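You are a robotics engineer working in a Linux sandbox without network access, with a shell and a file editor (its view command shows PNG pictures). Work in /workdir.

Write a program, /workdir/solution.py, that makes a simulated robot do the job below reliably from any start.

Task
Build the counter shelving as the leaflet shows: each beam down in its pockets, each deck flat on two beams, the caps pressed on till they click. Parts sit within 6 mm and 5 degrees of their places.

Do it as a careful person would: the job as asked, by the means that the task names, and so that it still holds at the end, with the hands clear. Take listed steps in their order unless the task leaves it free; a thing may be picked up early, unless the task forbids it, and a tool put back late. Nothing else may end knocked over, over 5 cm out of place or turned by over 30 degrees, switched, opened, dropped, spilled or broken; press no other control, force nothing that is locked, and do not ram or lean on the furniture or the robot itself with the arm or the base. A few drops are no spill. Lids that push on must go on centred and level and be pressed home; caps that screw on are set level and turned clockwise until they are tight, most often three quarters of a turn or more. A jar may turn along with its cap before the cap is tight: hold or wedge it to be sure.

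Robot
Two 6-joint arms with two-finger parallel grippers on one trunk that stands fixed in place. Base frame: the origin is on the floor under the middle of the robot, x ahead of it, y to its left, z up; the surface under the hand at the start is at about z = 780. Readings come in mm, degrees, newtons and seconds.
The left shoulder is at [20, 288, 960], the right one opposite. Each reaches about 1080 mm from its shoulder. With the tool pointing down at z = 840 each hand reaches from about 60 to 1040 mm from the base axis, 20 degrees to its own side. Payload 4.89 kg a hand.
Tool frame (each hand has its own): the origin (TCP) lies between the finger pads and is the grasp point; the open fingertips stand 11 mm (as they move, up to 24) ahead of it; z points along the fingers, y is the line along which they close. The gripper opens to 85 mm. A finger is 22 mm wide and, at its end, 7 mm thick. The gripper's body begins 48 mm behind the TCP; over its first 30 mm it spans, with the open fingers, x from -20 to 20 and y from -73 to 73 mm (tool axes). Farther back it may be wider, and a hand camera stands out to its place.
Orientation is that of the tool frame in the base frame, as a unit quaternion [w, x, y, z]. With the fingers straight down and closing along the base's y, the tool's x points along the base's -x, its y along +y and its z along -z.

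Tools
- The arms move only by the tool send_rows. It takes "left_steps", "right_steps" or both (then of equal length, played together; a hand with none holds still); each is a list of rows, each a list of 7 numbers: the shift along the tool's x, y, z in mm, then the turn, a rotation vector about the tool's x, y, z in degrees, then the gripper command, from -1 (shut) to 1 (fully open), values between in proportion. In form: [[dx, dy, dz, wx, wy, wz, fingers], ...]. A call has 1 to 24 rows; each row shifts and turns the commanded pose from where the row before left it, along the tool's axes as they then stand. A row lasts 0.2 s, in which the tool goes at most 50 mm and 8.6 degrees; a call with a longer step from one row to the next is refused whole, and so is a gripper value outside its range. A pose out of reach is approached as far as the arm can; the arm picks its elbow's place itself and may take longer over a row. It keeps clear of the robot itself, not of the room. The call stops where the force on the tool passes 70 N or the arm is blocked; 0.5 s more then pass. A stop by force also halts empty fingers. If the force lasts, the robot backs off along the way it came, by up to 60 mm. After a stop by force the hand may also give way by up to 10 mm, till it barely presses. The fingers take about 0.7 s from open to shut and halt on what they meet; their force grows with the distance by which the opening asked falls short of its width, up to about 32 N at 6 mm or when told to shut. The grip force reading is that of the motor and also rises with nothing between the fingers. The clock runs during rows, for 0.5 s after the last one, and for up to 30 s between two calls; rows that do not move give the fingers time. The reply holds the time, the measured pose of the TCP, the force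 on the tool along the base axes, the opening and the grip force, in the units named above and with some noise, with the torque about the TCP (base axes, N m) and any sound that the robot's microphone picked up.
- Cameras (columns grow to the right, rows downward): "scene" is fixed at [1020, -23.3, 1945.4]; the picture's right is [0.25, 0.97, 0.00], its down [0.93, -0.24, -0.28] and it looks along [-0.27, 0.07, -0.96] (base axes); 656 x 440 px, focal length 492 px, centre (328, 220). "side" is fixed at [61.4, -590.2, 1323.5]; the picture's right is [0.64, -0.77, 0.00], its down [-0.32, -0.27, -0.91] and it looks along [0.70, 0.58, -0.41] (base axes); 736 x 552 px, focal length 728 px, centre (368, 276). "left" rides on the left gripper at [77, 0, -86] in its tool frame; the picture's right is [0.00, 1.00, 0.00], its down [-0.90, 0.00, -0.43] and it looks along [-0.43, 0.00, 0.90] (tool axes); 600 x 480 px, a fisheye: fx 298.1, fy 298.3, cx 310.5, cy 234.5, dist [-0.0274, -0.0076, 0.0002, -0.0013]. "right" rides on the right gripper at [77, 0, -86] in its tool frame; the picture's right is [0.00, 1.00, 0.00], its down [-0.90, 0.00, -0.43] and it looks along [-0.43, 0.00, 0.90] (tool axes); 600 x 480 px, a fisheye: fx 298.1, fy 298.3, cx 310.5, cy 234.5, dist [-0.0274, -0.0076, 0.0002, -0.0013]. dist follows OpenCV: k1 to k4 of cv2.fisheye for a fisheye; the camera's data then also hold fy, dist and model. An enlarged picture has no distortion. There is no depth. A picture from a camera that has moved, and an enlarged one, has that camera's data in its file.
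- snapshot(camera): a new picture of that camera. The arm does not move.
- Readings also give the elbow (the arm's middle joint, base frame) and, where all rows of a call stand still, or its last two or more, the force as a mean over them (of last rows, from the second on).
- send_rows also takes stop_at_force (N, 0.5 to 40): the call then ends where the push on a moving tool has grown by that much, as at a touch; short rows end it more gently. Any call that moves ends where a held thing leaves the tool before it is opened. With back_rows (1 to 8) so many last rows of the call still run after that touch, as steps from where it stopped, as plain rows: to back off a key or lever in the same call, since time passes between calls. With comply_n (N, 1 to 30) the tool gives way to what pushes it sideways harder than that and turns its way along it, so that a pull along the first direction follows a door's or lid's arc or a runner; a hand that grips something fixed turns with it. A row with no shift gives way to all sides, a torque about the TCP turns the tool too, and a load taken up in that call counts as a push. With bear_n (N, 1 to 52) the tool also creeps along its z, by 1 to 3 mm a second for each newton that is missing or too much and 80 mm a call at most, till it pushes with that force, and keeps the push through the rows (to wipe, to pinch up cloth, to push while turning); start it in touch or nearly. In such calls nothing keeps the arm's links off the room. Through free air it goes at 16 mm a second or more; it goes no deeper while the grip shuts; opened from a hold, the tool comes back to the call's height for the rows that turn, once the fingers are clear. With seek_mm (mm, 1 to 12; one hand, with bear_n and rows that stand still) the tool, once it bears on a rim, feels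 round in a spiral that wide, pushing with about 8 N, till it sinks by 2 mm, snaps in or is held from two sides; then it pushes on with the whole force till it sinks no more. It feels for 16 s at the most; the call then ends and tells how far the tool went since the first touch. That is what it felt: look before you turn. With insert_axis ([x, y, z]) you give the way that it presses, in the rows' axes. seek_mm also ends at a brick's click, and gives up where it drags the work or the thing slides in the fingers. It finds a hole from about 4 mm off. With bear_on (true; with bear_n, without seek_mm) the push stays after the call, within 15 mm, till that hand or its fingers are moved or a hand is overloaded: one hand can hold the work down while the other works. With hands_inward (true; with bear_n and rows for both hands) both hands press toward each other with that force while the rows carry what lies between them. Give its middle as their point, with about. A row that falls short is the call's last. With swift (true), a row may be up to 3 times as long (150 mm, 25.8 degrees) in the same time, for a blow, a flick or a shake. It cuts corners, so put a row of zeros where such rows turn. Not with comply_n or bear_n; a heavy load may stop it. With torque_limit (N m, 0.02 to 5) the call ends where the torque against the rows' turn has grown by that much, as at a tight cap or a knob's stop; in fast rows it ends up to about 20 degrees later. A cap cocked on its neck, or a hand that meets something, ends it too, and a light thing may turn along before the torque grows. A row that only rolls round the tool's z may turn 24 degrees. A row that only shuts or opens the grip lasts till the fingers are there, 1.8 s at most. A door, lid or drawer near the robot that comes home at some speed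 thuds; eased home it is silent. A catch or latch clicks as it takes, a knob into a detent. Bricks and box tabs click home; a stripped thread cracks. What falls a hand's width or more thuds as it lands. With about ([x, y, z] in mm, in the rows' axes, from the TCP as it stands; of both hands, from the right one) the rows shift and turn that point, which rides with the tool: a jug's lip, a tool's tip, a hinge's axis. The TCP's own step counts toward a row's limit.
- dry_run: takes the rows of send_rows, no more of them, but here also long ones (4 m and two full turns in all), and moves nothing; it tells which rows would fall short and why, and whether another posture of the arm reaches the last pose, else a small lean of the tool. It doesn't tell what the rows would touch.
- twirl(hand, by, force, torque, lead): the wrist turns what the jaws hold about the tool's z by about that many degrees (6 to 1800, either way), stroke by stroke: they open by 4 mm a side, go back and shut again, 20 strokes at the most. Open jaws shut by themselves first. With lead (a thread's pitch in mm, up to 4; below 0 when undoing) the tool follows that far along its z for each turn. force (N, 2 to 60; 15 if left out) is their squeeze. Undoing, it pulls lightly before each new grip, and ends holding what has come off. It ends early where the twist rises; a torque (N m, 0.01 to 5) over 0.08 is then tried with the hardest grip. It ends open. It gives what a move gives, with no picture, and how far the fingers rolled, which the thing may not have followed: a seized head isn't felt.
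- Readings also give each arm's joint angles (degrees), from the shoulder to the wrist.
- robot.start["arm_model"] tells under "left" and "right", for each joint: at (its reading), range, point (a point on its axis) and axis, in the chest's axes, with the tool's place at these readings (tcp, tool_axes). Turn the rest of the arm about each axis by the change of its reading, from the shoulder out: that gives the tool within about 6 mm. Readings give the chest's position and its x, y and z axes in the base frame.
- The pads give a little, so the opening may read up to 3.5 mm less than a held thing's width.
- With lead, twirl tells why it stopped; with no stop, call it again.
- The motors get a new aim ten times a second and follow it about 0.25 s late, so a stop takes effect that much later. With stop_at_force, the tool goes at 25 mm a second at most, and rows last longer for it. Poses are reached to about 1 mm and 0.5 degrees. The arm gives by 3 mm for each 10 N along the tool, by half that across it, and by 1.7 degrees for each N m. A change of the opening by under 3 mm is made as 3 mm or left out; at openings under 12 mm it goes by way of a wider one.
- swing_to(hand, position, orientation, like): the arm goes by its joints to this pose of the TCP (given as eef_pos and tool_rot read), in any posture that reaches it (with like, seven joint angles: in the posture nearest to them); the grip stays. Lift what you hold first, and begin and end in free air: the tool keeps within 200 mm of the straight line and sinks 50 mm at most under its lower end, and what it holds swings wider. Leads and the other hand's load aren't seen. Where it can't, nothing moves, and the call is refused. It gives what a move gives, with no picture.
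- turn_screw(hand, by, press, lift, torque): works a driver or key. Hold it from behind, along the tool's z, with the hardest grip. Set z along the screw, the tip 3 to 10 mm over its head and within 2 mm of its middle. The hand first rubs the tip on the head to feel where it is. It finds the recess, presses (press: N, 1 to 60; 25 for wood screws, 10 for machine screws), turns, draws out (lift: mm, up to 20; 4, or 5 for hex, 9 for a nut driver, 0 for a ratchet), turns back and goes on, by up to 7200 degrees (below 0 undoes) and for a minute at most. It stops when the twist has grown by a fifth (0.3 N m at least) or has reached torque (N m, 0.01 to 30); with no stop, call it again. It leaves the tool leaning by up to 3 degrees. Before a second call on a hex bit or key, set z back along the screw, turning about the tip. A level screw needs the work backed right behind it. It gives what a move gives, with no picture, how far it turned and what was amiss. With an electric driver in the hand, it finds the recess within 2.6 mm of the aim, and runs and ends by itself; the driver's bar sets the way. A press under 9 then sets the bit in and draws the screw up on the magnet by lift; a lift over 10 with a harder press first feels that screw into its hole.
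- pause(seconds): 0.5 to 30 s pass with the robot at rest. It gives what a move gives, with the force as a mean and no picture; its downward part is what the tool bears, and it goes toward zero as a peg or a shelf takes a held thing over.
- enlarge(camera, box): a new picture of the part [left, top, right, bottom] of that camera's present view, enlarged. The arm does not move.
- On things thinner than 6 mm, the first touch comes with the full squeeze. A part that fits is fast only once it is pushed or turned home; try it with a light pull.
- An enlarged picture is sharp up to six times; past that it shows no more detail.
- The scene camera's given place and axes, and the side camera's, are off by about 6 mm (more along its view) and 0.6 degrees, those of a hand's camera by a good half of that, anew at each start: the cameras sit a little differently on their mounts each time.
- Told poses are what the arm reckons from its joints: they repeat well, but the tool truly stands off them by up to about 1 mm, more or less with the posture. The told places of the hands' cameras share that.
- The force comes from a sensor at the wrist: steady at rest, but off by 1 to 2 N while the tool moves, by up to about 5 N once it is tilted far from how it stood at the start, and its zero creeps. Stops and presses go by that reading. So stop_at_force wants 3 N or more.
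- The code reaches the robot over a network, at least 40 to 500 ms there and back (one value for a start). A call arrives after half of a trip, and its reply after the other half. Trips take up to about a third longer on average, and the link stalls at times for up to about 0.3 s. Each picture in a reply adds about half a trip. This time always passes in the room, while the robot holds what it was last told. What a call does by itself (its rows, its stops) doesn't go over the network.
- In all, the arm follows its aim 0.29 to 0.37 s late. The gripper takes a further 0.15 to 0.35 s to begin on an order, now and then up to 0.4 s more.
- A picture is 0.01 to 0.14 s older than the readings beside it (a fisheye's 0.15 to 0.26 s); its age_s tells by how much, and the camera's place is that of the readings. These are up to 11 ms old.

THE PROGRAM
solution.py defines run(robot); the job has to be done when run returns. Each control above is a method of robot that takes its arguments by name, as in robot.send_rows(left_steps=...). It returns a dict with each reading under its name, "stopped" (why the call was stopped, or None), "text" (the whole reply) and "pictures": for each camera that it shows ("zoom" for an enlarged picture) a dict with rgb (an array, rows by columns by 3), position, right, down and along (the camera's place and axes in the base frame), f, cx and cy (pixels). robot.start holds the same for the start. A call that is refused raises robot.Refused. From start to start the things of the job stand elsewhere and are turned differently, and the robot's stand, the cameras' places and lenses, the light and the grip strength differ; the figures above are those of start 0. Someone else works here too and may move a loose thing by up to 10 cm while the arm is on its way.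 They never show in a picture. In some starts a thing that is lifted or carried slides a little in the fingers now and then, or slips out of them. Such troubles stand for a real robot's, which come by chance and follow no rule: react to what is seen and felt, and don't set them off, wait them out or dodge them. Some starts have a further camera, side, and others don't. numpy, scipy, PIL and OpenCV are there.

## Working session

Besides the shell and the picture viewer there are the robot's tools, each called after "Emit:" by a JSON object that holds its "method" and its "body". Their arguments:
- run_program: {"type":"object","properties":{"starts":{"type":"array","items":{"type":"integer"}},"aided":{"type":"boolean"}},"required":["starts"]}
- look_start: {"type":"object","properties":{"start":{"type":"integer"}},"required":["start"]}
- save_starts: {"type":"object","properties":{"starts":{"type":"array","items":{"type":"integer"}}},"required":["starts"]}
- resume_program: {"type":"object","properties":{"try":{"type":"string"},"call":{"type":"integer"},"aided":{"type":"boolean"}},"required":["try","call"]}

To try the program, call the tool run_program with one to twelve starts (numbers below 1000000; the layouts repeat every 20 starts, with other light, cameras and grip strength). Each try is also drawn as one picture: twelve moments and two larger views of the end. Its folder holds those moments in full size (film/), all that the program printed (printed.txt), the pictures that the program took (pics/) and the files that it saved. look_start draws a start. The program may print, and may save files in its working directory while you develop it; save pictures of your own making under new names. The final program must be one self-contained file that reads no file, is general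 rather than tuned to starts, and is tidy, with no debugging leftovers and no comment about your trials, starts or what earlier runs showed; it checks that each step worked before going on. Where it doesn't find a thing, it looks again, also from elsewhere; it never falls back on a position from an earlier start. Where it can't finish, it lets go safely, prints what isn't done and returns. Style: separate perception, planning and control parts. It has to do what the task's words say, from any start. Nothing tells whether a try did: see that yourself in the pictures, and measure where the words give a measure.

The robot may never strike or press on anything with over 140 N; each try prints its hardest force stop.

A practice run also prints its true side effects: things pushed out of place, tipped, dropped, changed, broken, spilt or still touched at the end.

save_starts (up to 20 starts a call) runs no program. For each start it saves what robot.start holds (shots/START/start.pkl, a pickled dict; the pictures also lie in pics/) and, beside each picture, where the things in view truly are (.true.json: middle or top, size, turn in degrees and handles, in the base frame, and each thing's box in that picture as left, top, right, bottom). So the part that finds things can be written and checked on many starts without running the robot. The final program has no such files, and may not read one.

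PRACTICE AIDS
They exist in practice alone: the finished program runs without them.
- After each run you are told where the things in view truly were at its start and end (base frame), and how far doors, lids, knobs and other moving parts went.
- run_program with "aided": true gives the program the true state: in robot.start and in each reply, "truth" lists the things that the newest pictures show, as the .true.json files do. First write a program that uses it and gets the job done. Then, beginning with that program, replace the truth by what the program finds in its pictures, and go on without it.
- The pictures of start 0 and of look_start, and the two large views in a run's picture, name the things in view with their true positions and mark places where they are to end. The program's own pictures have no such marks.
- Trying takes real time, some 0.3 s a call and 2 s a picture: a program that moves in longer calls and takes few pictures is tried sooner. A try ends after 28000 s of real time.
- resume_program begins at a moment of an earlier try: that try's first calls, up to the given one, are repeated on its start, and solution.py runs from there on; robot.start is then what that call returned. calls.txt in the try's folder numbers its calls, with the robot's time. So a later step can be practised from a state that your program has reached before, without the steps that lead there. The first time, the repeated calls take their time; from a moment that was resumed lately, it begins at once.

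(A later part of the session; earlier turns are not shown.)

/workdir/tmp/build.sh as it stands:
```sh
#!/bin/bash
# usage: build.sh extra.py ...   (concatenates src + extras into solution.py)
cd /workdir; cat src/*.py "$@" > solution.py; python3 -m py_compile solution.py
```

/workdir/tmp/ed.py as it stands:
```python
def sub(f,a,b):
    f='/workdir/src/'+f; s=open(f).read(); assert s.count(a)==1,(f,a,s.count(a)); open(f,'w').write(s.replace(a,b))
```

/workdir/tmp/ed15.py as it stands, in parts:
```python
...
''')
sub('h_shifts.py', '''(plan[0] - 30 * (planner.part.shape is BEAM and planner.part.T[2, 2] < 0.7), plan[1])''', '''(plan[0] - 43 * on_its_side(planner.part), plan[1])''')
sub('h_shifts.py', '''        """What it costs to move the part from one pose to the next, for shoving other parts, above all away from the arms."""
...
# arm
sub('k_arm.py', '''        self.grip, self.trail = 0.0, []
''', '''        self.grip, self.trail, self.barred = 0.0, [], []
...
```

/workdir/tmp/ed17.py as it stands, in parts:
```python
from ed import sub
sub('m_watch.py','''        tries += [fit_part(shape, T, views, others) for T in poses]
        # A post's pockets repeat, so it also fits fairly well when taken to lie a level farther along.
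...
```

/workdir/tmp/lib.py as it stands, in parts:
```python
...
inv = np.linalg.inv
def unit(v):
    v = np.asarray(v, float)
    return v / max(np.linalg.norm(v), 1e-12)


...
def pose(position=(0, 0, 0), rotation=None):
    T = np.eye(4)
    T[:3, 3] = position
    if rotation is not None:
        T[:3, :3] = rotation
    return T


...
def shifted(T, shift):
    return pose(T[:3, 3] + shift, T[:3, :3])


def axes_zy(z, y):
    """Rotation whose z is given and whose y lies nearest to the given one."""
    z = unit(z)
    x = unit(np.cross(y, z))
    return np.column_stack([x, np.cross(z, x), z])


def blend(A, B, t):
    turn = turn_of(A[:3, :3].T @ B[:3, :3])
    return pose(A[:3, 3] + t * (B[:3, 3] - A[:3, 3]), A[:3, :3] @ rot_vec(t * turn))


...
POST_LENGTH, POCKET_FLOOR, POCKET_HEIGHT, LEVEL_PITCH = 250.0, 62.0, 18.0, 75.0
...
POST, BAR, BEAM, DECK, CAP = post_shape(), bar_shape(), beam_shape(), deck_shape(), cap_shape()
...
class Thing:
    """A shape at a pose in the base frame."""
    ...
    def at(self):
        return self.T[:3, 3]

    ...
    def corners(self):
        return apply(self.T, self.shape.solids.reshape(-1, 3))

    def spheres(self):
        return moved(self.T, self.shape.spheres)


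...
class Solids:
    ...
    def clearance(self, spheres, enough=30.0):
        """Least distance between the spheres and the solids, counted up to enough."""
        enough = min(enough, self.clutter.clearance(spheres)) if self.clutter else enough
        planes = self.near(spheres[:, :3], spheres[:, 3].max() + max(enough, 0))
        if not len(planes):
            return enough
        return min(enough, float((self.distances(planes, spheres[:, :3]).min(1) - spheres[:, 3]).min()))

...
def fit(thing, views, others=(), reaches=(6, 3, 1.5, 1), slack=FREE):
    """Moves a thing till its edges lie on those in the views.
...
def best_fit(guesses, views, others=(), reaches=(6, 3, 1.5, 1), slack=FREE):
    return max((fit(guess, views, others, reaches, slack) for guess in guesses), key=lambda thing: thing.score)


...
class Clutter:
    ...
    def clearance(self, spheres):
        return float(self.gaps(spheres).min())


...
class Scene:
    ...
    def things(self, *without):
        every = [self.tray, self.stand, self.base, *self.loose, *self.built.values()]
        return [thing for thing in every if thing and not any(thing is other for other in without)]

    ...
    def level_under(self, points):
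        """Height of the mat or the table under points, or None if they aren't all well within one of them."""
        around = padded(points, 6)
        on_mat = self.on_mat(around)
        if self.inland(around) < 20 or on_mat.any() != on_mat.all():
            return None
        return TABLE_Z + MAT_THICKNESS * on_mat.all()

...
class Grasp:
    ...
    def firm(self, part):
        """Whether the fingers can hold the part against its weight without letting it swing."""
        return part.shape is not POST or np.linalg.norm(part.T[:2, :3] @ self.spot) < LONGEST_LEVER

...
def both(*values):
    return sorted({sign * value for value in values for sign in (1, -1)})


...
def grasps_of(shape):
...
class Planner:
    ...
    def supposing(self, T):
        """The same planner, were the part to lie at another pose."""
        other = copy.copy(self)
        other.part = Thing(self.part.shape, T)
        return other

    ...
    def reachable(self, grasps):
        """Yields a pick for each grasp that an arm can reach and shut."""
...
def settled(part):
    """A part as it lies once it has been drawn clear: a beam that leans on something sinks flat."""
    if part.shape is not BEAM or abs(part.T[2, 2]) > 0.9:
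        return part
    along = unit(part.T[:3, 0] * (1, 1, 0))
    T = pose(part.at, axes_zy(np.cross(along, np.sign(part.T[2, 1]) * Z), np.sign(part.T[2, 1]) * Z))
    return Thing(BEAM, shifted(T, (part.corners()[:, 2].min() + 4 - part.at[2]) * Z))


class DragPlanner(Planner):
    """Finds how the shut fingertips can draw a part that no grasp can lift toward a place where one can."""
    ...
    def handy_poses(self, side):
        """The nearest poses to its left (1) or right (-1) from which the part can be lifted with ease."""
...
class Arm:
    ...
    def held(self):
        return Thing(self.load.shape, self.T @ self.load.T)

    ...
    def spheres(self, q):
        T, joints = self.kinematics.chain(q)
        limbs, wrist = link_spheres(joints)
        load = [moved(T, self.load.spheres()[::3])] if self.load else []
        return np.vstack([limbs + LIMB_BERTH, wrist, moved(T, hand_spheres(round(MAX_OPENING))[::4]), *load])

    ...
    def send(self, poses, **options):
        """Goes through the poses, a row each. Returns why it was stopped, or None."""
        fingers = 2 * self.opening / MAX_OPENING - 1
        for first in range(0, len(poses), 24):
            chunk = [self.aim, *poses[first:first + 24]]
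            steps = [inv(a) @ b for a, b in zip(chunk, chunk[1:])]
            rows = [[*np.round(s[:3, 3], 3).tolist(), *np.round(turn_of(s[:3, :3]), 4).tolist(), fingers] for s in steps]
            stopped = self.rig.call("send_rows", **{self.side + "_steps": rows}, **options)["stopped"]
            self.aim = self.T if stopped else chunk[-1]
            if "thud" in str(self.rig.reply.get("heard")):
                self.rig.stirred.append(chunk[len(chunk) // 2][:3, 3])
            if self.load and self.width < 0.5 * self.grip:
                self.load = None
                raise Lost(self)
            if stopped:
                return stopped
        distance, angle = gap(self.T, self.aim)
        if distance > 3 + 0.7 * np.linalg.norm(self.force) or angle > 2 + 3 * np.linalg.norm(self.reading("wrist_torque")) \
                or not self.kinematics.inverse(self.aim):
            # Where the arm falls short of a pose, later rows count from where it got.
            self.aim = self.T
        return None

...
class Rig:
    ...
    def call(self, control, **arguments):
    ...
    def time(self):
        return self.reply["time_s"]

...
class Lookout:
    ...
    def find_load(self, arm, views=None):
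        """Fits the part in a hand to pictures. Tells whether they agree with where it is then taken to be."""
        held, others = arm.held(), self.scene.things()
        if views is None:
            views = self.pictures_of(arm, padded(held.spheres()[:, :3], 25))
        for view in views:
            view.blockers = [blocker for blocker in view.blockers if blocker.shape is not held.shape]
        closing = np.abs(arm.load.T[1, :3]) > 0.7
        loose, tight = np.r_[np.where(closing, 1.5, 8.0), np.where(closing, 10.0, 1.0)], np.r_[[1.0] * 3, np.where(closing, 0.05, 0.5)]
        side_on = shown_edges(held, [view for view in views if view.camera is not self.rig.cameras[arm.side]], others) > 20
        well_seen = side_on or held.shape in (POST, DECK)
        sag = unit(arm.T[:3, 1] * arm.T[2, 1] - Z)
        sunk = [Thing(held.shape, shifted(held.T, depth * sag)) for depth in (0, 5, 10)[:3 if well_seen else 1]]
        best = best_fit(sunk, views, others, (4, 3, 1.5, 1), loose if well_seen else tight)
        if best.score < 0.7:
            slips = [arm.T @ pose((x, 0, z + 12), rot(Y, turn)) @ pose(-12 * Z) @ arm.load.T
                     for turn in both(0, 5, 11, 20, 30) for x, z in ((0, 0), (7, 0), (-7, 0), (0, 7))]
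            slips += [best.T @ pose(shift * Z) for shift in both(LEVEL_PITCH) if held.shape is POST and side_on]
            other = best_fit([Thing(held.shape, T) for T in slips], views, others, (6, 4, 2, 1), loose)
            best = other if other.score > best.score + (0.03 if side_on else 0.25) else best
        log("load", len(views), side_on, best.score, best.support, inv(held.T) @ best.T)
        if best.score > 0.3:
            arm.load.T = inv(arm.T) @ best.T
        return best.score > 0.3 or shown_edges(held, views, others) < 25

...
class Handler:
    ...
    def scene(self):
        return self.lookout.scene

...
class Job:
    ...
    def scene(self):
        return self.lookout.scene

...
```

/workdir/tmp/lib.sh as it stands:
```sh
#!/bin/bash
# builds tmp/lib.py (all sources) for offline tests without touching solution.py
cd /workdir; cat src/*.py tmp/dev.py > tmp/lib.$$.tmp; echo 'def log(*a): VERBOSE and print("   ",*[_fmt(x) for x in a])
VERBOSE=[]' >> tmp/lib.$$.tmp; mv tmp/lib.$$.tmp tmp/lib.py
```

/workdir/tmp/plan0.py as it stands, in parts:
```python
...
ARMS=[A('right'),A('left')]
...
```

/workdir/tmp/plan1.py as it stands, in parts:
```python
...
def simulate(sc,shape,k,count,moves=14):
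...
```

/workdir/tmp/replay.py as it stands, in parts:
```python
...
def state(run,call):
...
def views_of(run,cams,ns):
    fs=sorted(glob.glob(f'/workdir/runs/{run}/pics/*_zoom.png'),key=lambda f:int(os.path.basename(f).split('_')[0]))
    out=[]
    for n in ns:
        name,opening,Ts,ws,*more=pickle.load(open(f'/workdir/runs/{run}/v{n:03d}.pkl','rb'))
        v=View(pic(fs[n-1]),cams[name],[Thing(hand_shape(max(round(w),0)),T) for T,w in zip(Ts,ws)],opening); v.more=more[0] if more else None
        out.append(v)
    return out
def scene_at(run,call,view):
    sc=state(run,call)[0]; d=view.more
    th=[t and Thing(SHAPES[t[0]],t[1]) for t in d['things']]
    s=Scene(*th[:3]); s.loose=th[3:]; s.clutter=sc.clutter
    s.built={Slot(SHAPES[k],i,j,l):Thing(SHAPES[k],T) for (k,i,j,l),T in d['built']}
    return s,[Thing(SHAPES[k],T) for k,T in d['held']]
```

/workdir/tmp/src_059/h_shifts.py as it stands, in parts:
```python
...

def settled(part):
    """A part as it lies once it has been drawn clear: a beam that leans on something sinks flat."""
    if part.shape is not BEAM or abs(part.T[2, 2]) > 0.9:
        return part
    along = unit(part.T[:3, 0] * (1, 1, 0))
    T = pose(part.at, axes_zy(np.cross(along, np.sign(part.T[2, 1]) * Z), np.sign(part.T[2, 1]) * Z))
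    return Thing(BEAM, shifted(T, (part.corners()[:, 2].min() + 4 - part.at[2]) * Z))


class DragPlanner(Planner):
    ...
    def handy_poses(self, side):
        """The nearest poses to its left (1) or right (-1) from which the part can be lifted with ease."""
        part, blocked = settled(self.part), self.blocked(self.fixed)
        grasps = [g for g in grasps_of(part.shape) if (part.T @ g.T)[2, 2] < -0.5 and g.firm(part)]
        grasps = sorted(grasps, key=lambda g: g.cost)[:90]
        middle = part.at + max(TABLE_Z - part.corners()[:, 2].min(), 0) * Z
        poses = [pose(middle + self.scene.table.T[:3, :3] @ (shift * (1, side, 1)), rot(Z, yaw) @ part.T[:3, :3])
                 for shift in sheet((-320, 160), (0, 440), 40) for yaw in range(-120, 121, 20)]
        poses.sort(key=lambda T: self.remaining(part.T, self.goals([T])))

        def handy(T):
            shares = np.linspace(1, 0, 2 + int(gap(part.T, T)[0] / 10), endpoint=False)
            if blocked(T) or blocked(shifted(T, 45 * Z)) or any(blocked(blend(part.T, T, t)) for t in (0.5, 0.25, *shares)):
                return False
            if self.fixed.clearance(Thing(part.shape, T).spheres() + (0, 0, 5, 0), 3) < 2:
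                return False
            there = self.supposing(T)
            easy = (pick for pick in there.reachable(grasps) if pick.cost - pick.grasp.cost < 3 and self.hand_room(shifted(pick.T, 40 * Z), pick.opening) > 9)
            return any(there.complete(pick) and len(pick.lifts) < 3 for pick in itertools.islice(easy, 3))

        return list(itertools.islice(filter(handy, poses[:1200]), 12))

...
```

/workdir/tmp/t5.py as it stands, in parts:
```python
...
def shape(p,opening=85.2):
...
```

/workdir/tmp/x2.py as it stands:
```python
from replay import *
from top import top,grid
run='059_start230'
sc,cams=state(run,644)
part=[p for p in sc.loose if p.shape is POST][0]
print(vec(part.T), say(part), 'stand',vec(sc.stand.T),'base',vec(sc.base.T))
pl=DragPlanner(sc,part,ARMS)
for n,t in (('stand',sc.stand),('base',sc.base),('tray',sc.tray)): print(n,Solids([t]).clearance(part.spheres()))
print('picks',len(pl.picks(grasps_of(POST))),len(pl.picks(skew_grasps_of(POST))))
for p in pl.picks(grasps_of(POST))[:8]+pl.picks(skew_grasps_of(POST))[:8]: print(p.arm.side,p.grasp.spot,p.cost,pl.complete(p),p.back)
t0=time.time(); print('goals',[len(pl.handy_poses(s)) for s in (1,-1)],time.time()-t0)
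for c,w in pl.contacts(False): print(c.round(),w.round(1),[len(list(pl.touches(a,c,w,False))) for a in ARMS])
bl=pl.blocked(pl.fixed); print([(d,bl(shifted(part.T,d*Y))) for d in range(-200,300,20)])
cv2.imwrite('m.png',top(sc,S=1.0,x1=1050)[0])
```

```bash
cd /workdir/tmp; cat > ed19.py <<'EOF'
from ed import sub
sub('k_arm.py','''            stopped = self.rig.call("send_rows", **{self.side + "_steps": rows}, **options)["stopped"]
''','''            reply = self.rig.call("send_rows", **{self.side + "_steps": rows}, **options)
            stopped = reply["stopped"] or ("it leant on something" if " leant on " in reply["text"] else None)
''')
sub('k_arm.py','''            if "thud" in str(self.rig.reply.get("heard")):
''','''            if "thud" in str(reply.get("heard")):
''')
sub('h_shifts.py','''    """A part as it lies once it has been drawn clear: a beam that leans on something sinks flat."""
    if part.shape is not BEAM or abs(part.T[2, 2]) > 0.9:
        return part
    along = unit(part.T[:3, 0] * (1, 1, 0))
    T = pose(part.at, axes_zy(np.cross(along, np.sign(part.T[2, 1]) * Z), np.sign(part.T[2, 1]) * Z))
    return Thing(BEAM, shifted(T, (part.corners()[:, 2].min() + 4 - part.at[2]) * Z))
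''','''    """A part as it lies once it has been drawn clear: a beam or post that leans on something sinks onto its side."""
    up = np.sign(part.T[2, 1]) * Z
    if part.shape is BEAM and abs(part.T[2, 2]) <= 0.9:
        along, half = np.cross(unit(part.T[:3, 0] * (1, 1, 0)), up), 4
    elif part.shape is POST and 0.25 < abs(part.T[2, 0]) < 0.9:
        along, half = unit(part.T[:3, 2] * (1, 1, 0)), 7
    else:
        return part
    return Thing(part.shape, pose((*part.at[:2], part.corners()[:, 2].min() + half), axes_zy(along, up)))
''')
sub('m_watch.py','''            slips += [best.T @ pose(shift * Z) for shift in both(LEVEL_PITCH) if held.shape is POST and side_on]
            other = best_fit([Thing(held.shape, T) for T in slips], views, others, (6, 4, 2, 1), loose)
            best = other if other.score > best.score + (0.03 if side_on else 0.25) else best
''','''            other = best_fit([Thing(held.shape, T) for T in slips], views, others, (6, 4, 2, 1), loose)
            best = other if other.score > best.score + (0.03 if side_on else 0.25) else best
        if best.score < 0.7 and side_on and held.shape is POST:
            other = best_fit([Thing(POST, best.T @ pose(shift * Z)) for shift in both(LEVEL_PITCH)], views, others, (4, 3, 1.5, 1), loose)
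            best = other if other.score > best.score + 0.1 else best
''')
EOF
python3 ed19.py; ./lib.sh; export OMP_NUM_THREADS=1; cat > x8.py <<'EOF'
from replay import *
import lib
run='059_start230'
sc,cams=state(run,151)
for ns in ([60,61],[62,63],[64,65,66]):
    views=views_of(run,cams,ns); s,held=scene_at(run,151,views[-1]); h=held[0]
    others=s.things()
    print(ns,[round(fit(Thing(POST,h.T@pose(sh*Z)),views,others,(4,3,1.5,1),np.array([8,1.5,8,1,10,1.])).score,2) for sh in (0,75,-75)])
run='059_start230'
sc,cams=state(run,190)
for ns in ([84,85],[95,96],[97,98]):
    views=views_of(run,cams,ns); s,held=scene_at(run,190,views[-1]); h=held[0]
    others=s.things()
    print(ns,[round(fit(Thing(POST,h.T@pose(sh*Z)),views,others,(4,3,1.5,1),np.array([8,1.5,8,1,10,1.])).score,2) for sh in (0,75,-75)])
EOF
python3 x8.py; python3 x2.py
```

```text
[60, 61] [0.36, 0.35, 0.29]
[62, 63] [0.61, 0.8, 0.45]
[64, 65, 66] [0.6, 0.83, 0.55]
[84, 85] [0.83, 0.65, 0.59]
[95, 96] [0.57, 0.52, 0.55]
[97, 98] [0.75, 0.5, 0.7]
[735.79  69.66 799.53  87.76  22.34 -23.08] [736  70 800] az-90 el0 roll29 stand [752.91 -40.64 783.59  -0.03   0.32  -1.31] base [658.48 -49.06 797.09   0.12   0.01   0.32]
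stand 0.6162489615738878
base 0.88645172443045
tray 1.00803278170961
picks 0 0
goals [0, 0] 0.43170166015625
[737. 182. 807.] [-0. -0. -1.] [19, 234]
[736. 165. 807.] [-0. -0. -1.] [12, 227]
[736. 145. 807.] [-0. -0. -1.] [10, 183]
[736. 120. 807.] [-0. -0. -1.] [7, 125]
[736.  95. 807.] [-0. -0. -1.] [0, 78]
[736.  70. 808.] [-0. -0. -1.] [1, 20]
[736.  45. 808.] [-0. -0. -1.] [5, 1]
[735.  20. 808.] [-0. -0. -1.] [32, 6]
[735.  -5. 808.] [-0. -0. -1.] [73, 16]
[735. -25. 808.] [-0. -0. -1.] [79, 28]
[735. -42. 808.] [-0. -0. -1.] [78, 23]
[725. 183. 799.] [ 1. -0. -0.] [36, 203]
[748. 183. 799.] [-1.  0.  0.] [0, 85]
[737. 195. 799.] [-0. -1.  0.] [11, 207]
[725. 145. 799.] [ 1. -0. -0.] [34, 167]
[748. 145. 799.] [-1.  0.  0.] [0, 0]
[725. 108. 799.] [ 1. -0. -0.] [7, 103]
[748. 108. 799.] [-1.  0.  0.] [0, 0]
[724.  70. 800.] [ 1. -0. -0.] [0, 0]
[747.  70. 800.] [-1.  0.  0.] [0, 0]
[724.  32. 800.] [ 1. -0. -0.] [0, 0]
[747.  32. 800.] [-1.  0.  0.] [0, 0]
[724.  -5. 800.] [ 1. -0. -0.] [7, 2]
[747.  -5. 800.] [-1.  0.  0.] [0, 0]
[724. -43. 800.] [ 1. -0. -0.] [17, 12]
[746. -43. 800.] [-1.  0.  0.] [0, 0]
[735. -55. 800.] [ 0.  1. -0.] [47, 14]
[(-200, np.False_), (-180, np.False_), (-160, np.False_), (-140, np.False_), (-120, np.False_), (-100, np.False_), (-80, np.False_), (-60, np.False_), (-40, np.False_), (-20, np.False_), (0, np.False_), (20, np.False_), (40, np.False_), (60, np.False_), (80, np.False_), (100, np.False_), (120, np.False_), (140, np.False_), (160, np.False_), (180, np.False_), (200, np.False_), (220, np.False_), (240, np.False_), (260, np.False_), (280, np.False_)]
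```

```bash
cd /workdir/tmp; export OMP_NUM_THREADS=1; cat > x9.py <<'EOF'
from replay import *
run='059_start230'
sc,cams=state(run,644)
part0=[p for p in sc.loose if p.shape is POST][0]
pl=DragPlanner(sc,part0,ARMS); part=settled(part0); print(vec(part.T),part.T[:3,:3].round(2),part0.T[:3,:3].round(2), part0.corners()[:,2].min())
blocked=pl.blocked(pl.fixed)
print([(d,bool(blocked(shifted(part.T,d*Y))),round(pl.fixed.clearance(Thing(POST,shifted(part.T,d*Y)).spheres()+(0,0,5,0),3),1)) for d in range(0,460,40)])
t0=time.time(); print('goals',[len(pl.handy_poses(s)) for s in (1,-1)],time.time()-t0)
grasps = [g for g in grasps_of(part.shape) if (part.T @ g.T)[2, 2] < -0.5 and g.firm(part)]; print(len(grasps))
for d in range(0,460,40):
    T=shifted(part.T,d*Y); there=pl.supposing(T); r=list(there.reachable(sorted(grasps,key=lambda g:g.cost)[:90])); print(d,len(r),[bool(blocked(blend(part.T,T,t))) for t in (0.1,0.25,.5)],bool(blocked(shifted(T,45*Z))))
EOF
python3 x9.py
```

```text
[735.79  69.66 790.33  90.    -0.33  -0.33] [[ 1.    0.   -0.01]
 [-0.01  0.   -1.  ]
 [ 0.    1.    0.  ]] [[ 0.87  0.48 -0.01]
 [-0.01  0.   -1.  ]
 [-0.48  0.87  0.  ]] 783.3277360539519
[(0, True, -8.0), (40, True, -8.0), (80, True, -8.0), (120, True, -5.7), (160, False, 1.0), (200, False, 1.0), (240, False, 1.0), (280, False, 1.0), (320, False, 1.0), (360, False, 1.0), (400, True, -3.0), (440, True, -3.0)]
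goals [0, 0] 0.8223719596862793
158
0 0 [True, True, True] False
40 0 [True, True, True] False
80 0 [True, True, True] False
120 0 [True, True, True] False
160 0 [True, True, True] False
200 0 [True, True, True] False
240 0 [True, True, True] False
280 0 [True, True, False] False
320 0 [True, True, False] False
360 48 [True, True, False] True
400 38 [True, True, False] True
440 39 [True, True, False] True
```

```bash
cd /workdir/tmp; export OMP_NUM_THREADS=1; cat > ed20.py <<'EOF'
from ed import sub
sub('h_shifts.py','''def settled(part):
''','''def settled(part, floor):
''')
sub('h_shifts.py','''pose((*part.at[:2], part.corners()[:, 2].min() + half), axes_zy(along, up))''','''pose((*part.at[:2], max(part.corners()[:, 2].min(), floor) + half), axes_zy(along, up))''')
sub('h_shifts.py','''        part, blocked = settled(self.part), self.blocked(self.fixed)
''','''        part, blocked = settled(self.part, self.scene.level_under(self.part.at)), self.blocked(self.fixed)
''')
sub('h_shifts.py','''            if blocked(T) or blocked(shifted(T, 45 * Z)) or any(blocked(blend(part.T, T, t)) for t in (0.5, 0.25, *shares)):
''','''            way, leaning = (blend(part.T, T, t) for t in (0.5, 0.25, *shares)), inv(part.T) @ self.part.T
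            if blocked(T) or blocked(shifted(T, 45 * Z)) or any(blocked(P) and blocked(P @ leaning) for P in way):
''')
EOF
python3 ed20.py; ./lib.sh; grep -n "settled" ../src/*.py; cat > x9.py <<'EOF'
from replay import *
from plan1 import simulate
run='059_start230'
sc,cams=state(run,644)
part0=[p for p in sc.loose if p.shape is POST][0]
pl=DragPlanner(sc,part0,ARMS)
t0=time.time(); print('goals',[len(pl.handy_poses(s)) for s in (1,-1)],time.time()-t0)
print(simulate(sc,POST,230,1,6)[0])
EOF
python3 x9.py
```

```text
../src/h_shifts.py:34:def settled(part, floor):
../src/h_shifts.py:80:        part, blocked = settled(self.part, self.scene.level_under(self.part.at)), self.blocked(self.fixed)
goals [1, 0] 1.6015887260437012
== 230 post: PRESS l n9 az-109 p38 18s; direct l c77 3s;
```

```bash
cd /workdir/tmp; export OMP_NUM_THREADS=1
cat u14.py; cat plan2.py; ls -t *.txt *.log 2>/dev/null | head; time python3 plan1.py 2>&1 | tee plan1_new.txt
```

```text
from replay import *
def show(a):
    run,call=a
    sc,cams=state(run,call)
    part=[p for p in sc.loose if p.shape is POST][0]; out=f'{run} {call} {vec(part.T)}\n'
    for it in range(5):
        t0=time.time(); m=next_move(sc,ARMS,[part]) or (DragPlanner(sc,part,ARMS).drag(True) or DragPlanner(sc,part,ARMS).sidestep() or [0,None])[1]
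        if not isinstance(m,Drag): out+=f'   {type(m).__name__}\n'; break
        st=Solids([Thing(GUSSETS,sc.stand.T)]); rise=max(TABLE_Z-part.corners()[:,2].min(),0)*Z
        out+=f'   {m.arm.side} {m.pressed} {m.tools[0][:3,3]} {m.tools[-1][:3,3]} -> {vec(m.end)} {time.time()-t0:.0f}s gaps {[round(st.clearance(moved(shifted(blend(part.T,m.end,t),rise),POST.spheres)),1) for t in np.linspace(0,1,len(m.tools))]}\n'
        part.T=m.end; sc.drag_goals[part]=m.goals
    return out
from multiprocessing import Pool
for o in Pool(2).imap(show,[('058_start239',229),('051_start219',205),('046_start199',152)]): print(o,flush=True)
from top import *
def job(k):
    sc=scene_of(k); msg=f'== {k}'
    sc.loose=[t for t in sc.loose if t.shape is not POST]
    for s in leaflet()[0]: sc.built[s]=Thing(POST,sc.seat(s))
    msg+=f' beams {[round(t.T[2,2],1) for t in sc.loose if t.shape is BEAM and t.T[2,2]<.95]} caps {[round(t.T[2,2],1) for t in sc.loose if t.shape is CAP and t.T[2,2]<.95]}\n'; t00=time.time()
    for it in range(22):
        if not sc.open_slots(): break
        sh=sc.open_slots()[0].shape; parts=[t for t in sc.loose if t.shape is sh]; t0=time.time()
        m=next_move(sc,ARMS,parts)
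        if not m: msg+=f' STUCK {sh.kind} {[say(p) for p in parts]}'; break
        if isinstance(m,Drag): msg+=f' DRAG {sh.kind}'; m.part.T=m.end; continue
        pl=Planner(sc,m.part,ARMS); pc=pl.insertion(m.arm,m.grasp)
        if pc: 
            msg+=f' {sh.kind[0]}{m.arm.side[0]}{m.cost:.0f}'+('F' if sh is BEAM and m.part.T[2,2]<.7 else ''); sc.loose.remove(m.part); sc.built[pc.slot]=Thing(sh,pc.poses[-1])
        else:
            pc=pl.staging(m.arm,m.grasp); msg+=f' STAGE {sh.kind} {m.cost:.0f} up {m.part.T[2,2]:.1f}>{pc.poses[-1][2,2]:.1f}'; m.part.T=pc.poses[-1]
    return msg+f'  {time.time()-t00:.0f}s'
if __name__=='__main__':
    from multiprocessing import Pool
    cv2.setNumThreads(1)
    for m in Pool(2).imap(job,[int(a) for a in sys.argv[1:]] or [k for k in KS if k!=14]): print(m,flush=True)
plan1_all.txt
plan2.txt
plan1_13.txt
s2a.txt
header.txt
o0.txt
cap_new.txt
o1.txt
cap_old.txt
mem.txt
== 0 post: direct r c8 2s; direct r c78 4s; direct r c77 1s; PRESS r n6 az52 p38 11s; PRESS r n4 az68 p38 3s; PRESS r n9 az32 p38 3s; STAGE post c79 2s; direct r c8 0s;
== 1 post: direct r c10 2s; STAGE post c73 9s; direct r c18 4s; PRESS r n13 az29 p52 11s; STAGE post c78 4s; direct l c14 2s; PUSH r n6 az-6 p52 5s; direct r c8 0s;
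== 2 post: direct r c4 3s; direct r c13 2s; direct r c6 0s; PRESS r n14 az29 p52 6s; PUSH r n5 az-43 p38 4s; direct r c8 0s;
== 3 post: direct r c4 1s; direct r c12 0s; PRESS r n14 az-67 p52 18s; direct r c79 1s; PRESS r n12 az-19 p52 7s; direct r c79 1s;
== 4 post: direct r c8 1s; direct l c10 1s; direct r c83 1s; PRESS r n5 az51 p38 11s; STUCK ['[1021  -99  790] az-21 el-1 roll1'] 10s
== 5 post: direct r c7 2s; direct r c25 1s; STAGE post c72 2s; direct r c6 1s; direct r c80 1s;
== 6 post: direct r c3 3s; direct r c13 2s; direct r c10 0s; direct r c93 1s;
== 7 post: direct r c11 1s; STAGE post c54 4s; direct r c12 2s; PRESS r n9 az-10 p52 11s; STAGE post c56 2s; direct r c20 1s; STUCK ['[1010   46  787] az-117 el0 roll0'] 5s
== 8 post: direct r c31 12s; direct r c74 18s; direct r c79 3s; PRESS r n3 az70 p52 9s; PRESS r n7 az33 p38 2s; PUSH r n3 az-1 p52 5s; PRESS r n3 az53 p38 5s; STAGE post c79 2s; direct r c8 0s;
== 9 post: direct r c10 2s; direct l c13 1s; direct r c6 1s; PRESS r n14 az33 p38 11s; direct r c79 1s;
== 10 post: direct r c6 2s; direct r c8 1s; PRESS r n14 az6 p52 25s; direct r c8 0s; PRESS r n10 az45 p38 13s; STAGE post c73 4s; direct r c3 1s;
== 11 post: direct r c7 2s; direct r c16 2s; direct l c52 3s; PUSH r n5 az50 p38 12s; direct r c85 1s;
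== 12 post: direct r c15 11s; direct r c46 10s; direct r c51 16s; STAGE post c82 2s; direct r c4 1s;
== 13 post: direct r c14 1s; direct l c16 1s; direct r c53 1s; PRESS r n13 az13 p38 7s; PUSH r n5 az30 p38 4s; PUSH r n7 az19 p38 2s; direct r c10 0s;
== 15 post: direct r c3 2s; direct r c10 1s; direct r c13 0s; PRESS r n13 az22 p52 6s; direct r c79 1s;
== 16 post: direct r c3 2s; direct l c27 1s; STAGE post c53 5s; direct r c20 0s; PRESS r n14 az14 p38 8s; direct r c12 0s;
== 17 post: direct r c46 2s; STAGE post c78 4s; direct r c8 0s; PRESS r n10 az87 p38 19s; STAGE post c53 2s; direct r c8 0s; PRESS r n7 az57 p38 10s; PRESS r n6 az21 p38 3s; PRESS r n7 az-0 p38 3s; PRESS r n7 az36 p52 7s; PUSH r n4 az-35 p38 3s; STAGE post c53 2s; direct r c8 0s;
== 18 post: direct r c14 16s; direct r c14 13s; direct r c40 9s; STAGE post c74 10s; direct r c4 0s;
== 19 post: direct r c4 4s; direct r c8 3s; direct r c18 1s; STUCK ['[976  20 787] az-84 el0 roll0'] 7s
real	4m20.883s
user	8m30.116s
sys	0m0.570s
```

```bash
cd /workdir/tmp; export OMP_NUM_THREADS=1; grep "== \(4\|17\|13\|8\) " plan1_all.txt; ls -l plan1_all.txt; sed -e 's/        if not mv: msg+=f. STUCK/        if not mv:\n            mv=next((p[1] for p in (DragPlanner(sc,t,ARMS).drag(True) or DragPlanner(sc,t,ARMS).sidestep() for t in parts) if p),None); msg+=" FINE"\n&/' plan1.py > plan3.py; time python3 plan3.py 4 7 19; time python3 u14.py
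```

```text
== 4 post: direct r c8 3s; direct l c10 2s; direct r c83 3s; PRESS r n5 az50 p38 26s; PRESS r n13 az15 p38 8s; direct r c77 2s;
== 8 post: direct r c31 26s; direct r c74 38s; direct r c79 5s; PRESS r n3 az70 p52 18s; PRESS r n8 az18 p38 5s; PRESS r n2 az84 p38 7s; PUSH r n3 az-1 p52 9s; STAGE post c84 4s; direct r c8 0s;
== 13 post: direct r c14 3s; direct l c16 2s; direct r c53 3s; PRESS r n13 az13 p38 18s; PUSH r n5 az30 p38 8s; PUSH r n6 az4 p38 6s; direct r c14 0s;
== 17 post: direct r c46 3s; STAGE post c78 8s; direct r c8 1s; PRESS r n10 az87 p38 45s; STAGE post c53 4s; direct r c8 1s; PRESS r n7 az57 p38 21s; PRESS r n13 az18 p38 3s; PUSH r n5 az50 p52 6s; PUSH r n5 az-37 p38 3s; STAGE post c53 2s; direct r c9 0s;
-rw-r--r-- 1 agent agent 2591 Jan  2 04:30 plan1_all.txt
== 4 post: direct r c8 2s; direct l c10 1s; direct r c83 2s; PRESS r n5 az51 p38 11s; FINE PRESS r n2 az39 p44 27s; PUSH r n2 az96 p38 1s; PRESS r n10 az31 p38 2s; direct r c83 2s;
== 7 post: direct r c11 2s; STAGE post c54 4s; direct r c12 1s; PRESS r n9 az-10 p52 11s; STAGE post c56 2s; direct r c20 1s; FINE PRESS r n12 az72 p35 63s; direct r c8 0s;
== 19 post: direct r c4 4s; direct r c8 3s; direct r c18 1s; FINE PRESS r n5 az79 p35 95s; PRESS r n11 az30 p52 6s; PUSH r n4 az-24 p52 4s; direct r c79 1s;
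058_start239 229 [ 982.8   -86.79  784.92    2.29 -127.11 -125.5 ]
   right True [ 998.33 -210.45  815.11] [1012.82 -206.58  815.11] -> [ 989.45  -83.79  784.92    6.44 -125.12 -123.54] 65s gaps [-2.0, 1.9]
   right True [1006.61 -204.34  814.07] [1021.1  -200.46  814.07] -> [ 996.47  -80.93  784.92   10.5  -123.05 -121.5 ] 134s gaps [1.9, 6.1]
   right True [1022.55 -209.61  817.46] [1049.68 -311.04  817.45] -> [1021.36 -182.87  784.91   11.64 -122.44 -120.9 ] 70s gaps [6.1, 3.2, 6.2, 7.6, 8.1, 8.6, 5.7, 8.1]
   right True [1038.87 -298.13  820.06] [ 996.09 -457.48  820.06] -> [1005.37 -340.39  784.91    3.21  126.56  124.94] 4s gaps [8.1, 8.6, 7.9, 7.7, 3.9, 3.7, 7.4, 10.6, 21.3, 30.0, 30.0, 30.0]
   Pick

051_start219 205 [ 976.18   22.25  787.71    5.22 -123.89 -123.61]
   right True [ 999.18 -103.66  815.49] [1009.8  -114.26  815.49] -> [ 982.06   10.87  787.71    7.67 -122.68 -122.36] 86s gaps [1.7, 4.6]
   right True [1007.11 -115.53  815.49] [1049.58 -157.91  815.49] -> [1008.44  -35.73  787.71   15.82 -118.32 -117.85] 93s gaps [4.6, 4.0, 5.6, 10.3, 13.3]
   right True [1033.71 -144.51  821.57] [1033.93 -354.51  821.57] -> [1028.11 -241.87  787.71    5.48 -123.76 -123.47] 5s gaps [13.3, 12.3, 10.8, 6.5, 7.2, 9.3, 8.9, 8.8, 4.6, 5.2, 8.8, 13.5, 24.8, 30.0, 30.0]
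   right False [1059.7  -341.2   809.51] [ 993.81 -357.65  809.51] -> [1000.42 -255.6   787.71   11.06  122.95  122.98] 4s gaps [30.0, 30.0, 30.0, 30.0, 30.0]
   Pick

046_start199 152 [ 976.82   21.51  784.97    5.26 -125.44 -122.86]
   right True [ 999.01 -104.5   815.01] [1018.46 -176.94  815.01] -> [ 991.99  -51.6   784.97    7.5  -124.34 -121.76] 90s gaps [3.8, 4.8, 2.1, 3.5, 7.7, 8.4]
   right True [1004.14 -174.35  818.89] [1004.25 -384.35  818.89] -> [1001.34 -260.76  784.97    2.38 -126.79 -124.21] 6s gaps [8.4, 8.1, 4.2, 4.5, 7.9, 8.1, 8.2, 4.6, 4.9, 8.9, 13.4, 25.0, 30.0, 30.0, 30.0]
   Pick

real	2m41.465s
user	4m3.843s
sys	0m0.238s

real	4m46.947s
user	9m16.273s
sys	0m0.165s
```

```bash
cd /workdir; ls runs/059_start230/film | head -30; for r in 259 247 256 237 233 230; do echo $r; grep -h " stand " runs/059_start$r/log.txt | tail -2 | cut -c1-150; done; cat > tmp/ov.py <<'EOF'
import sys,glob,cv2,numpy as np
ims=[]
for r in sys.argv[1:]:
    fs=sorted(glob.glob(f'/workdir/runs/{r}/film/*'))
    a=cv2.imread([f for f in fs if '/00_' in f][0],0); b=cv2.imread([f for f in fs if '/11_' in f][0],0)
    im=np.dstack([b,b,a]); im=cv2.resize(im,(640,int(640*im.shape[0]/im.shape[1]))); cv2.putText(im,r,(5,15),0,0.5,(0,255,255),1); ims.append(im)
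H=max(i.shape[0] for i in ims); ims=[cv2.copyMakeBorder(i,0,H-i.shape[0],0,0,0) for i in ims]
while len(ims)%3: ims.append(ims[0]*0)
cv2.imwrite('/workdir/tmp/m.png',np.vstack([np.hstack(ims[i:i+3]) for i in range(0,len(ims),3)]))
EOF
python3 tmp/ov.py 059_start{259,247,256,237,233,230}
```

```text
00_0s.png
01_54s.png
02_131s.png
03_212s.png
04_298s.png
05_469s.png
06_649s.png
07_944s.png
08_1130s.png
09_1411s.png
10_1655s.png
11_1998s.png
259
c227 p83 t577 stand 0.84 174.2 [929.3 50.9 969.3 -3.35 84.3 3.95] [-0.76 -1.24 -4.78]
c259 p88 t651 stand 0.84 130.8 [930.5 52.2 972.0 -3.58 84.8 3.49] [0.42 0.05 -2.14]
247
c244 p75 t689 stand 0.83 206.1 [930.6 101.2 971.7 0.74 86.3 -0.73] [-1.94 0.45 -2.44]
256
c158 p53 t370 stand 0.87 203.9 [797.2 56.9 784.7 -0.10 0.48 -2.08] [-1.84 4.04 0.11]
c188 p58 t436 stand 0.88 184.6 [797.4 56.2 784.7 -0.11 0.51 -2.04] [-1.68 3.37 0.07]
237
c872 p241 t2364 stand 0.80 85.2 [740.0 141.9 784.1 -0.17 0.30 -0.06] [-8.73 -11.3 -1.15]
c972 p269 t2632 stand 0.92 74.3 [738.9 142.0 783.7 -0.13 0.53 -0.19] [-9.87 -11.2 -1.47]
233
c199 p70 t453 stand 0.89 186.8 [801.2 48.7 785.2 -0.16 0.20 -0.71] [0.38 -0.05 0.17]
230
c579 p175 t1550 stand 0.85 112.6 [752.1 -41.5 784.2 0.06 0.61 -1.27] [1.37 0.43 -0.92]
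c598 p181 t1592 stand 0.84 116.4 [752.9 -40.6 783.6 -0.03 0.32 -1.31] [2.15 1.25 -1.48]
```

View /workdir/tmp/m.png

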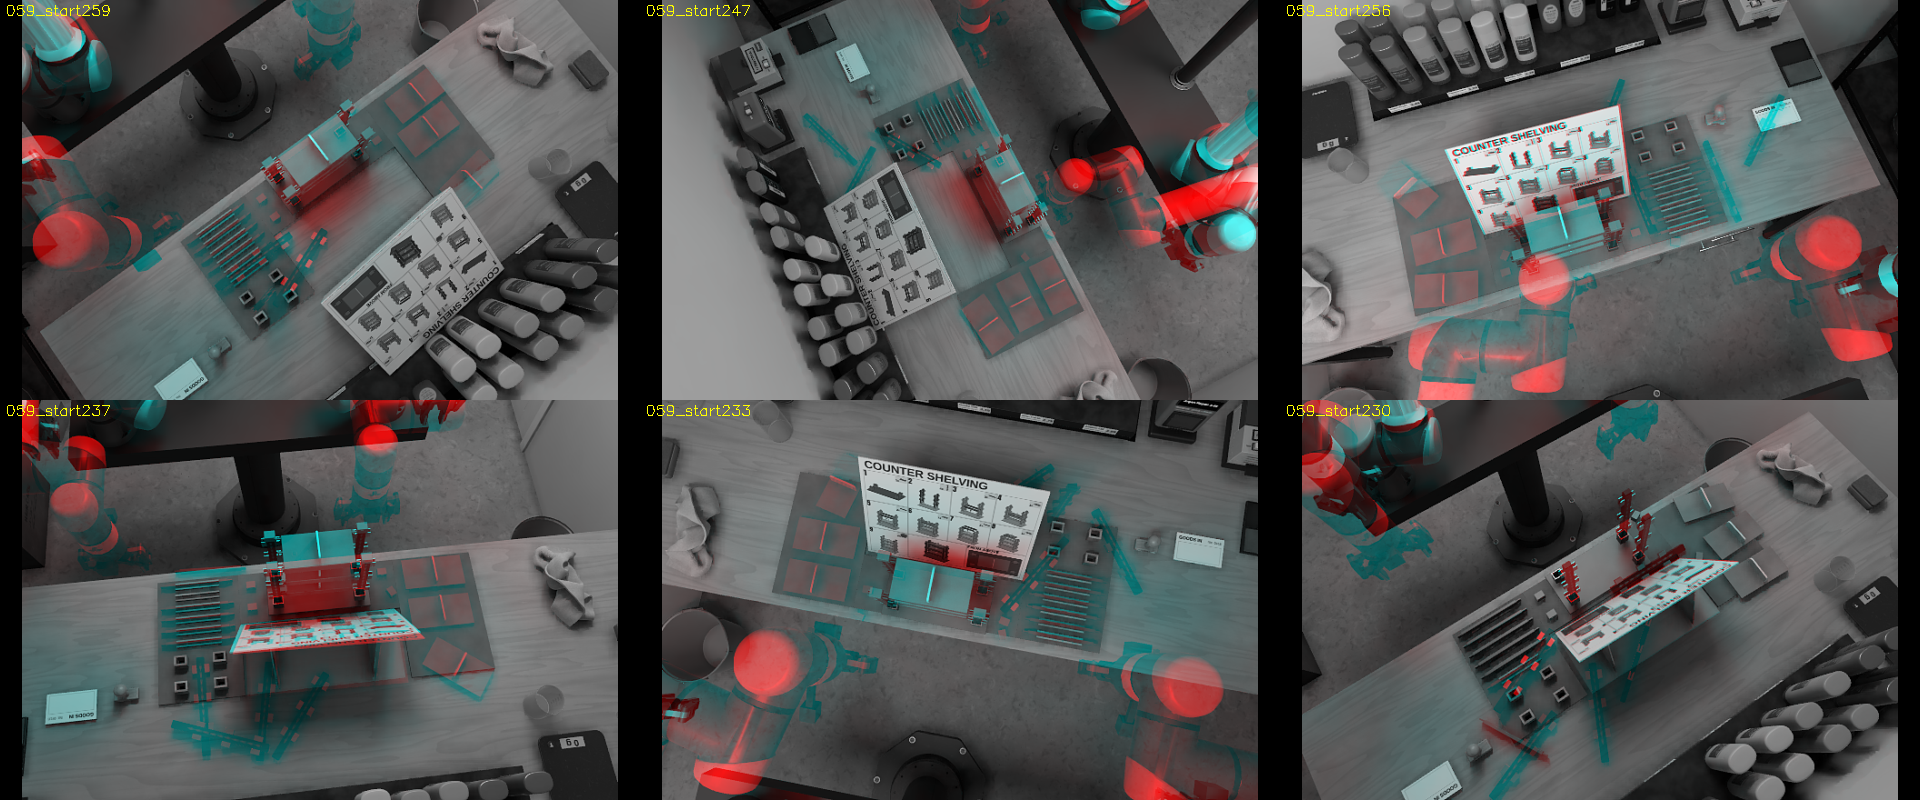

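```bash
cd /workdir/tmp; export OMP_NUM_THREADS=1; time python3 plan2.py 2>&1 | tee plan2_new.txt
```

```text
== 0 beams [] caps []
 br5 br12 dl5 br10 br12 dl5 br13 br19 dl5 cr3 cr3 cl24 cl3  106s
== 1 beams [] caps []
 br15 br16 dl5 br13 br14 dl5 br15 br18 dr14 cl2 cr3 cr5 cr13  126s
== 2 beams [np.float64(0.9)] caps [np.float64(0.9)]
 br13 br16 dl5 br16 br20 dl5 br33 br21 dl5 cr3 cr10 cl12 cr13  81s
== 3 beams [] caps [np.float64(0.9)]
 br14 br14 dl5 br15 br17 dl5 br15 br19 dl6 cr3 cr2 cr11 cl11  155s
== 4 beams [] caps []
 br14 br14 dl5 br13 br13 dl5 br17 br19 STUCK deck []  89s
== 5 beams [] caps []
 br14 br14 dl5 br11 br11 dl5 br13 br18 dl5 cl3 cr2 cr3 cr11  112s
== 6 beams [] caps [np.float64(0.9)]
 br14 br15 dl5 br9 br12 dl5 br11 br15 dl5 cl2 cr2 cr2 cr10  164s
== 7 beams [np.float64(0.9), np.float64(0.2), np.float64(0.9)] caps [np.float64(-0.0)]
 br16 br18 dl5 br19 br20 dl5 br21 br-9F dl5 cl2 cr3 cr3 cr16  88s
Still running in the background as job /tmp/bash_jobs.1000/06991a0a3dbe (pid 8205).
```

```bash
kill -- -$(cat /tmp/bash_jobs.1000/06991a0a3dbe/pid); cd /workdir; cat tmp/plan2_new.txt | tail -4; tmp/build.sh tmp/dev.py; cp -r src tmp/src_060; python3 -c "import ast;ast.parse(open('solution.py').read())"
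```

```text
== 6 beams [] caps [np.float64(0.9)]
 br14 br15 dl5 br9 br12 dl5 br11 br15 dl5 cl2 cr2 cr2 cr10  164s
== 7 beams [np.float64(0.9), np.float64(0.2), np.float64(0.9)] caps [np.float64(-0.0)]
 br16 br18 dl5 br19 br20 dl5 br21 br-9F dl5 cl2 cr3 cr3 cr16  88s
```

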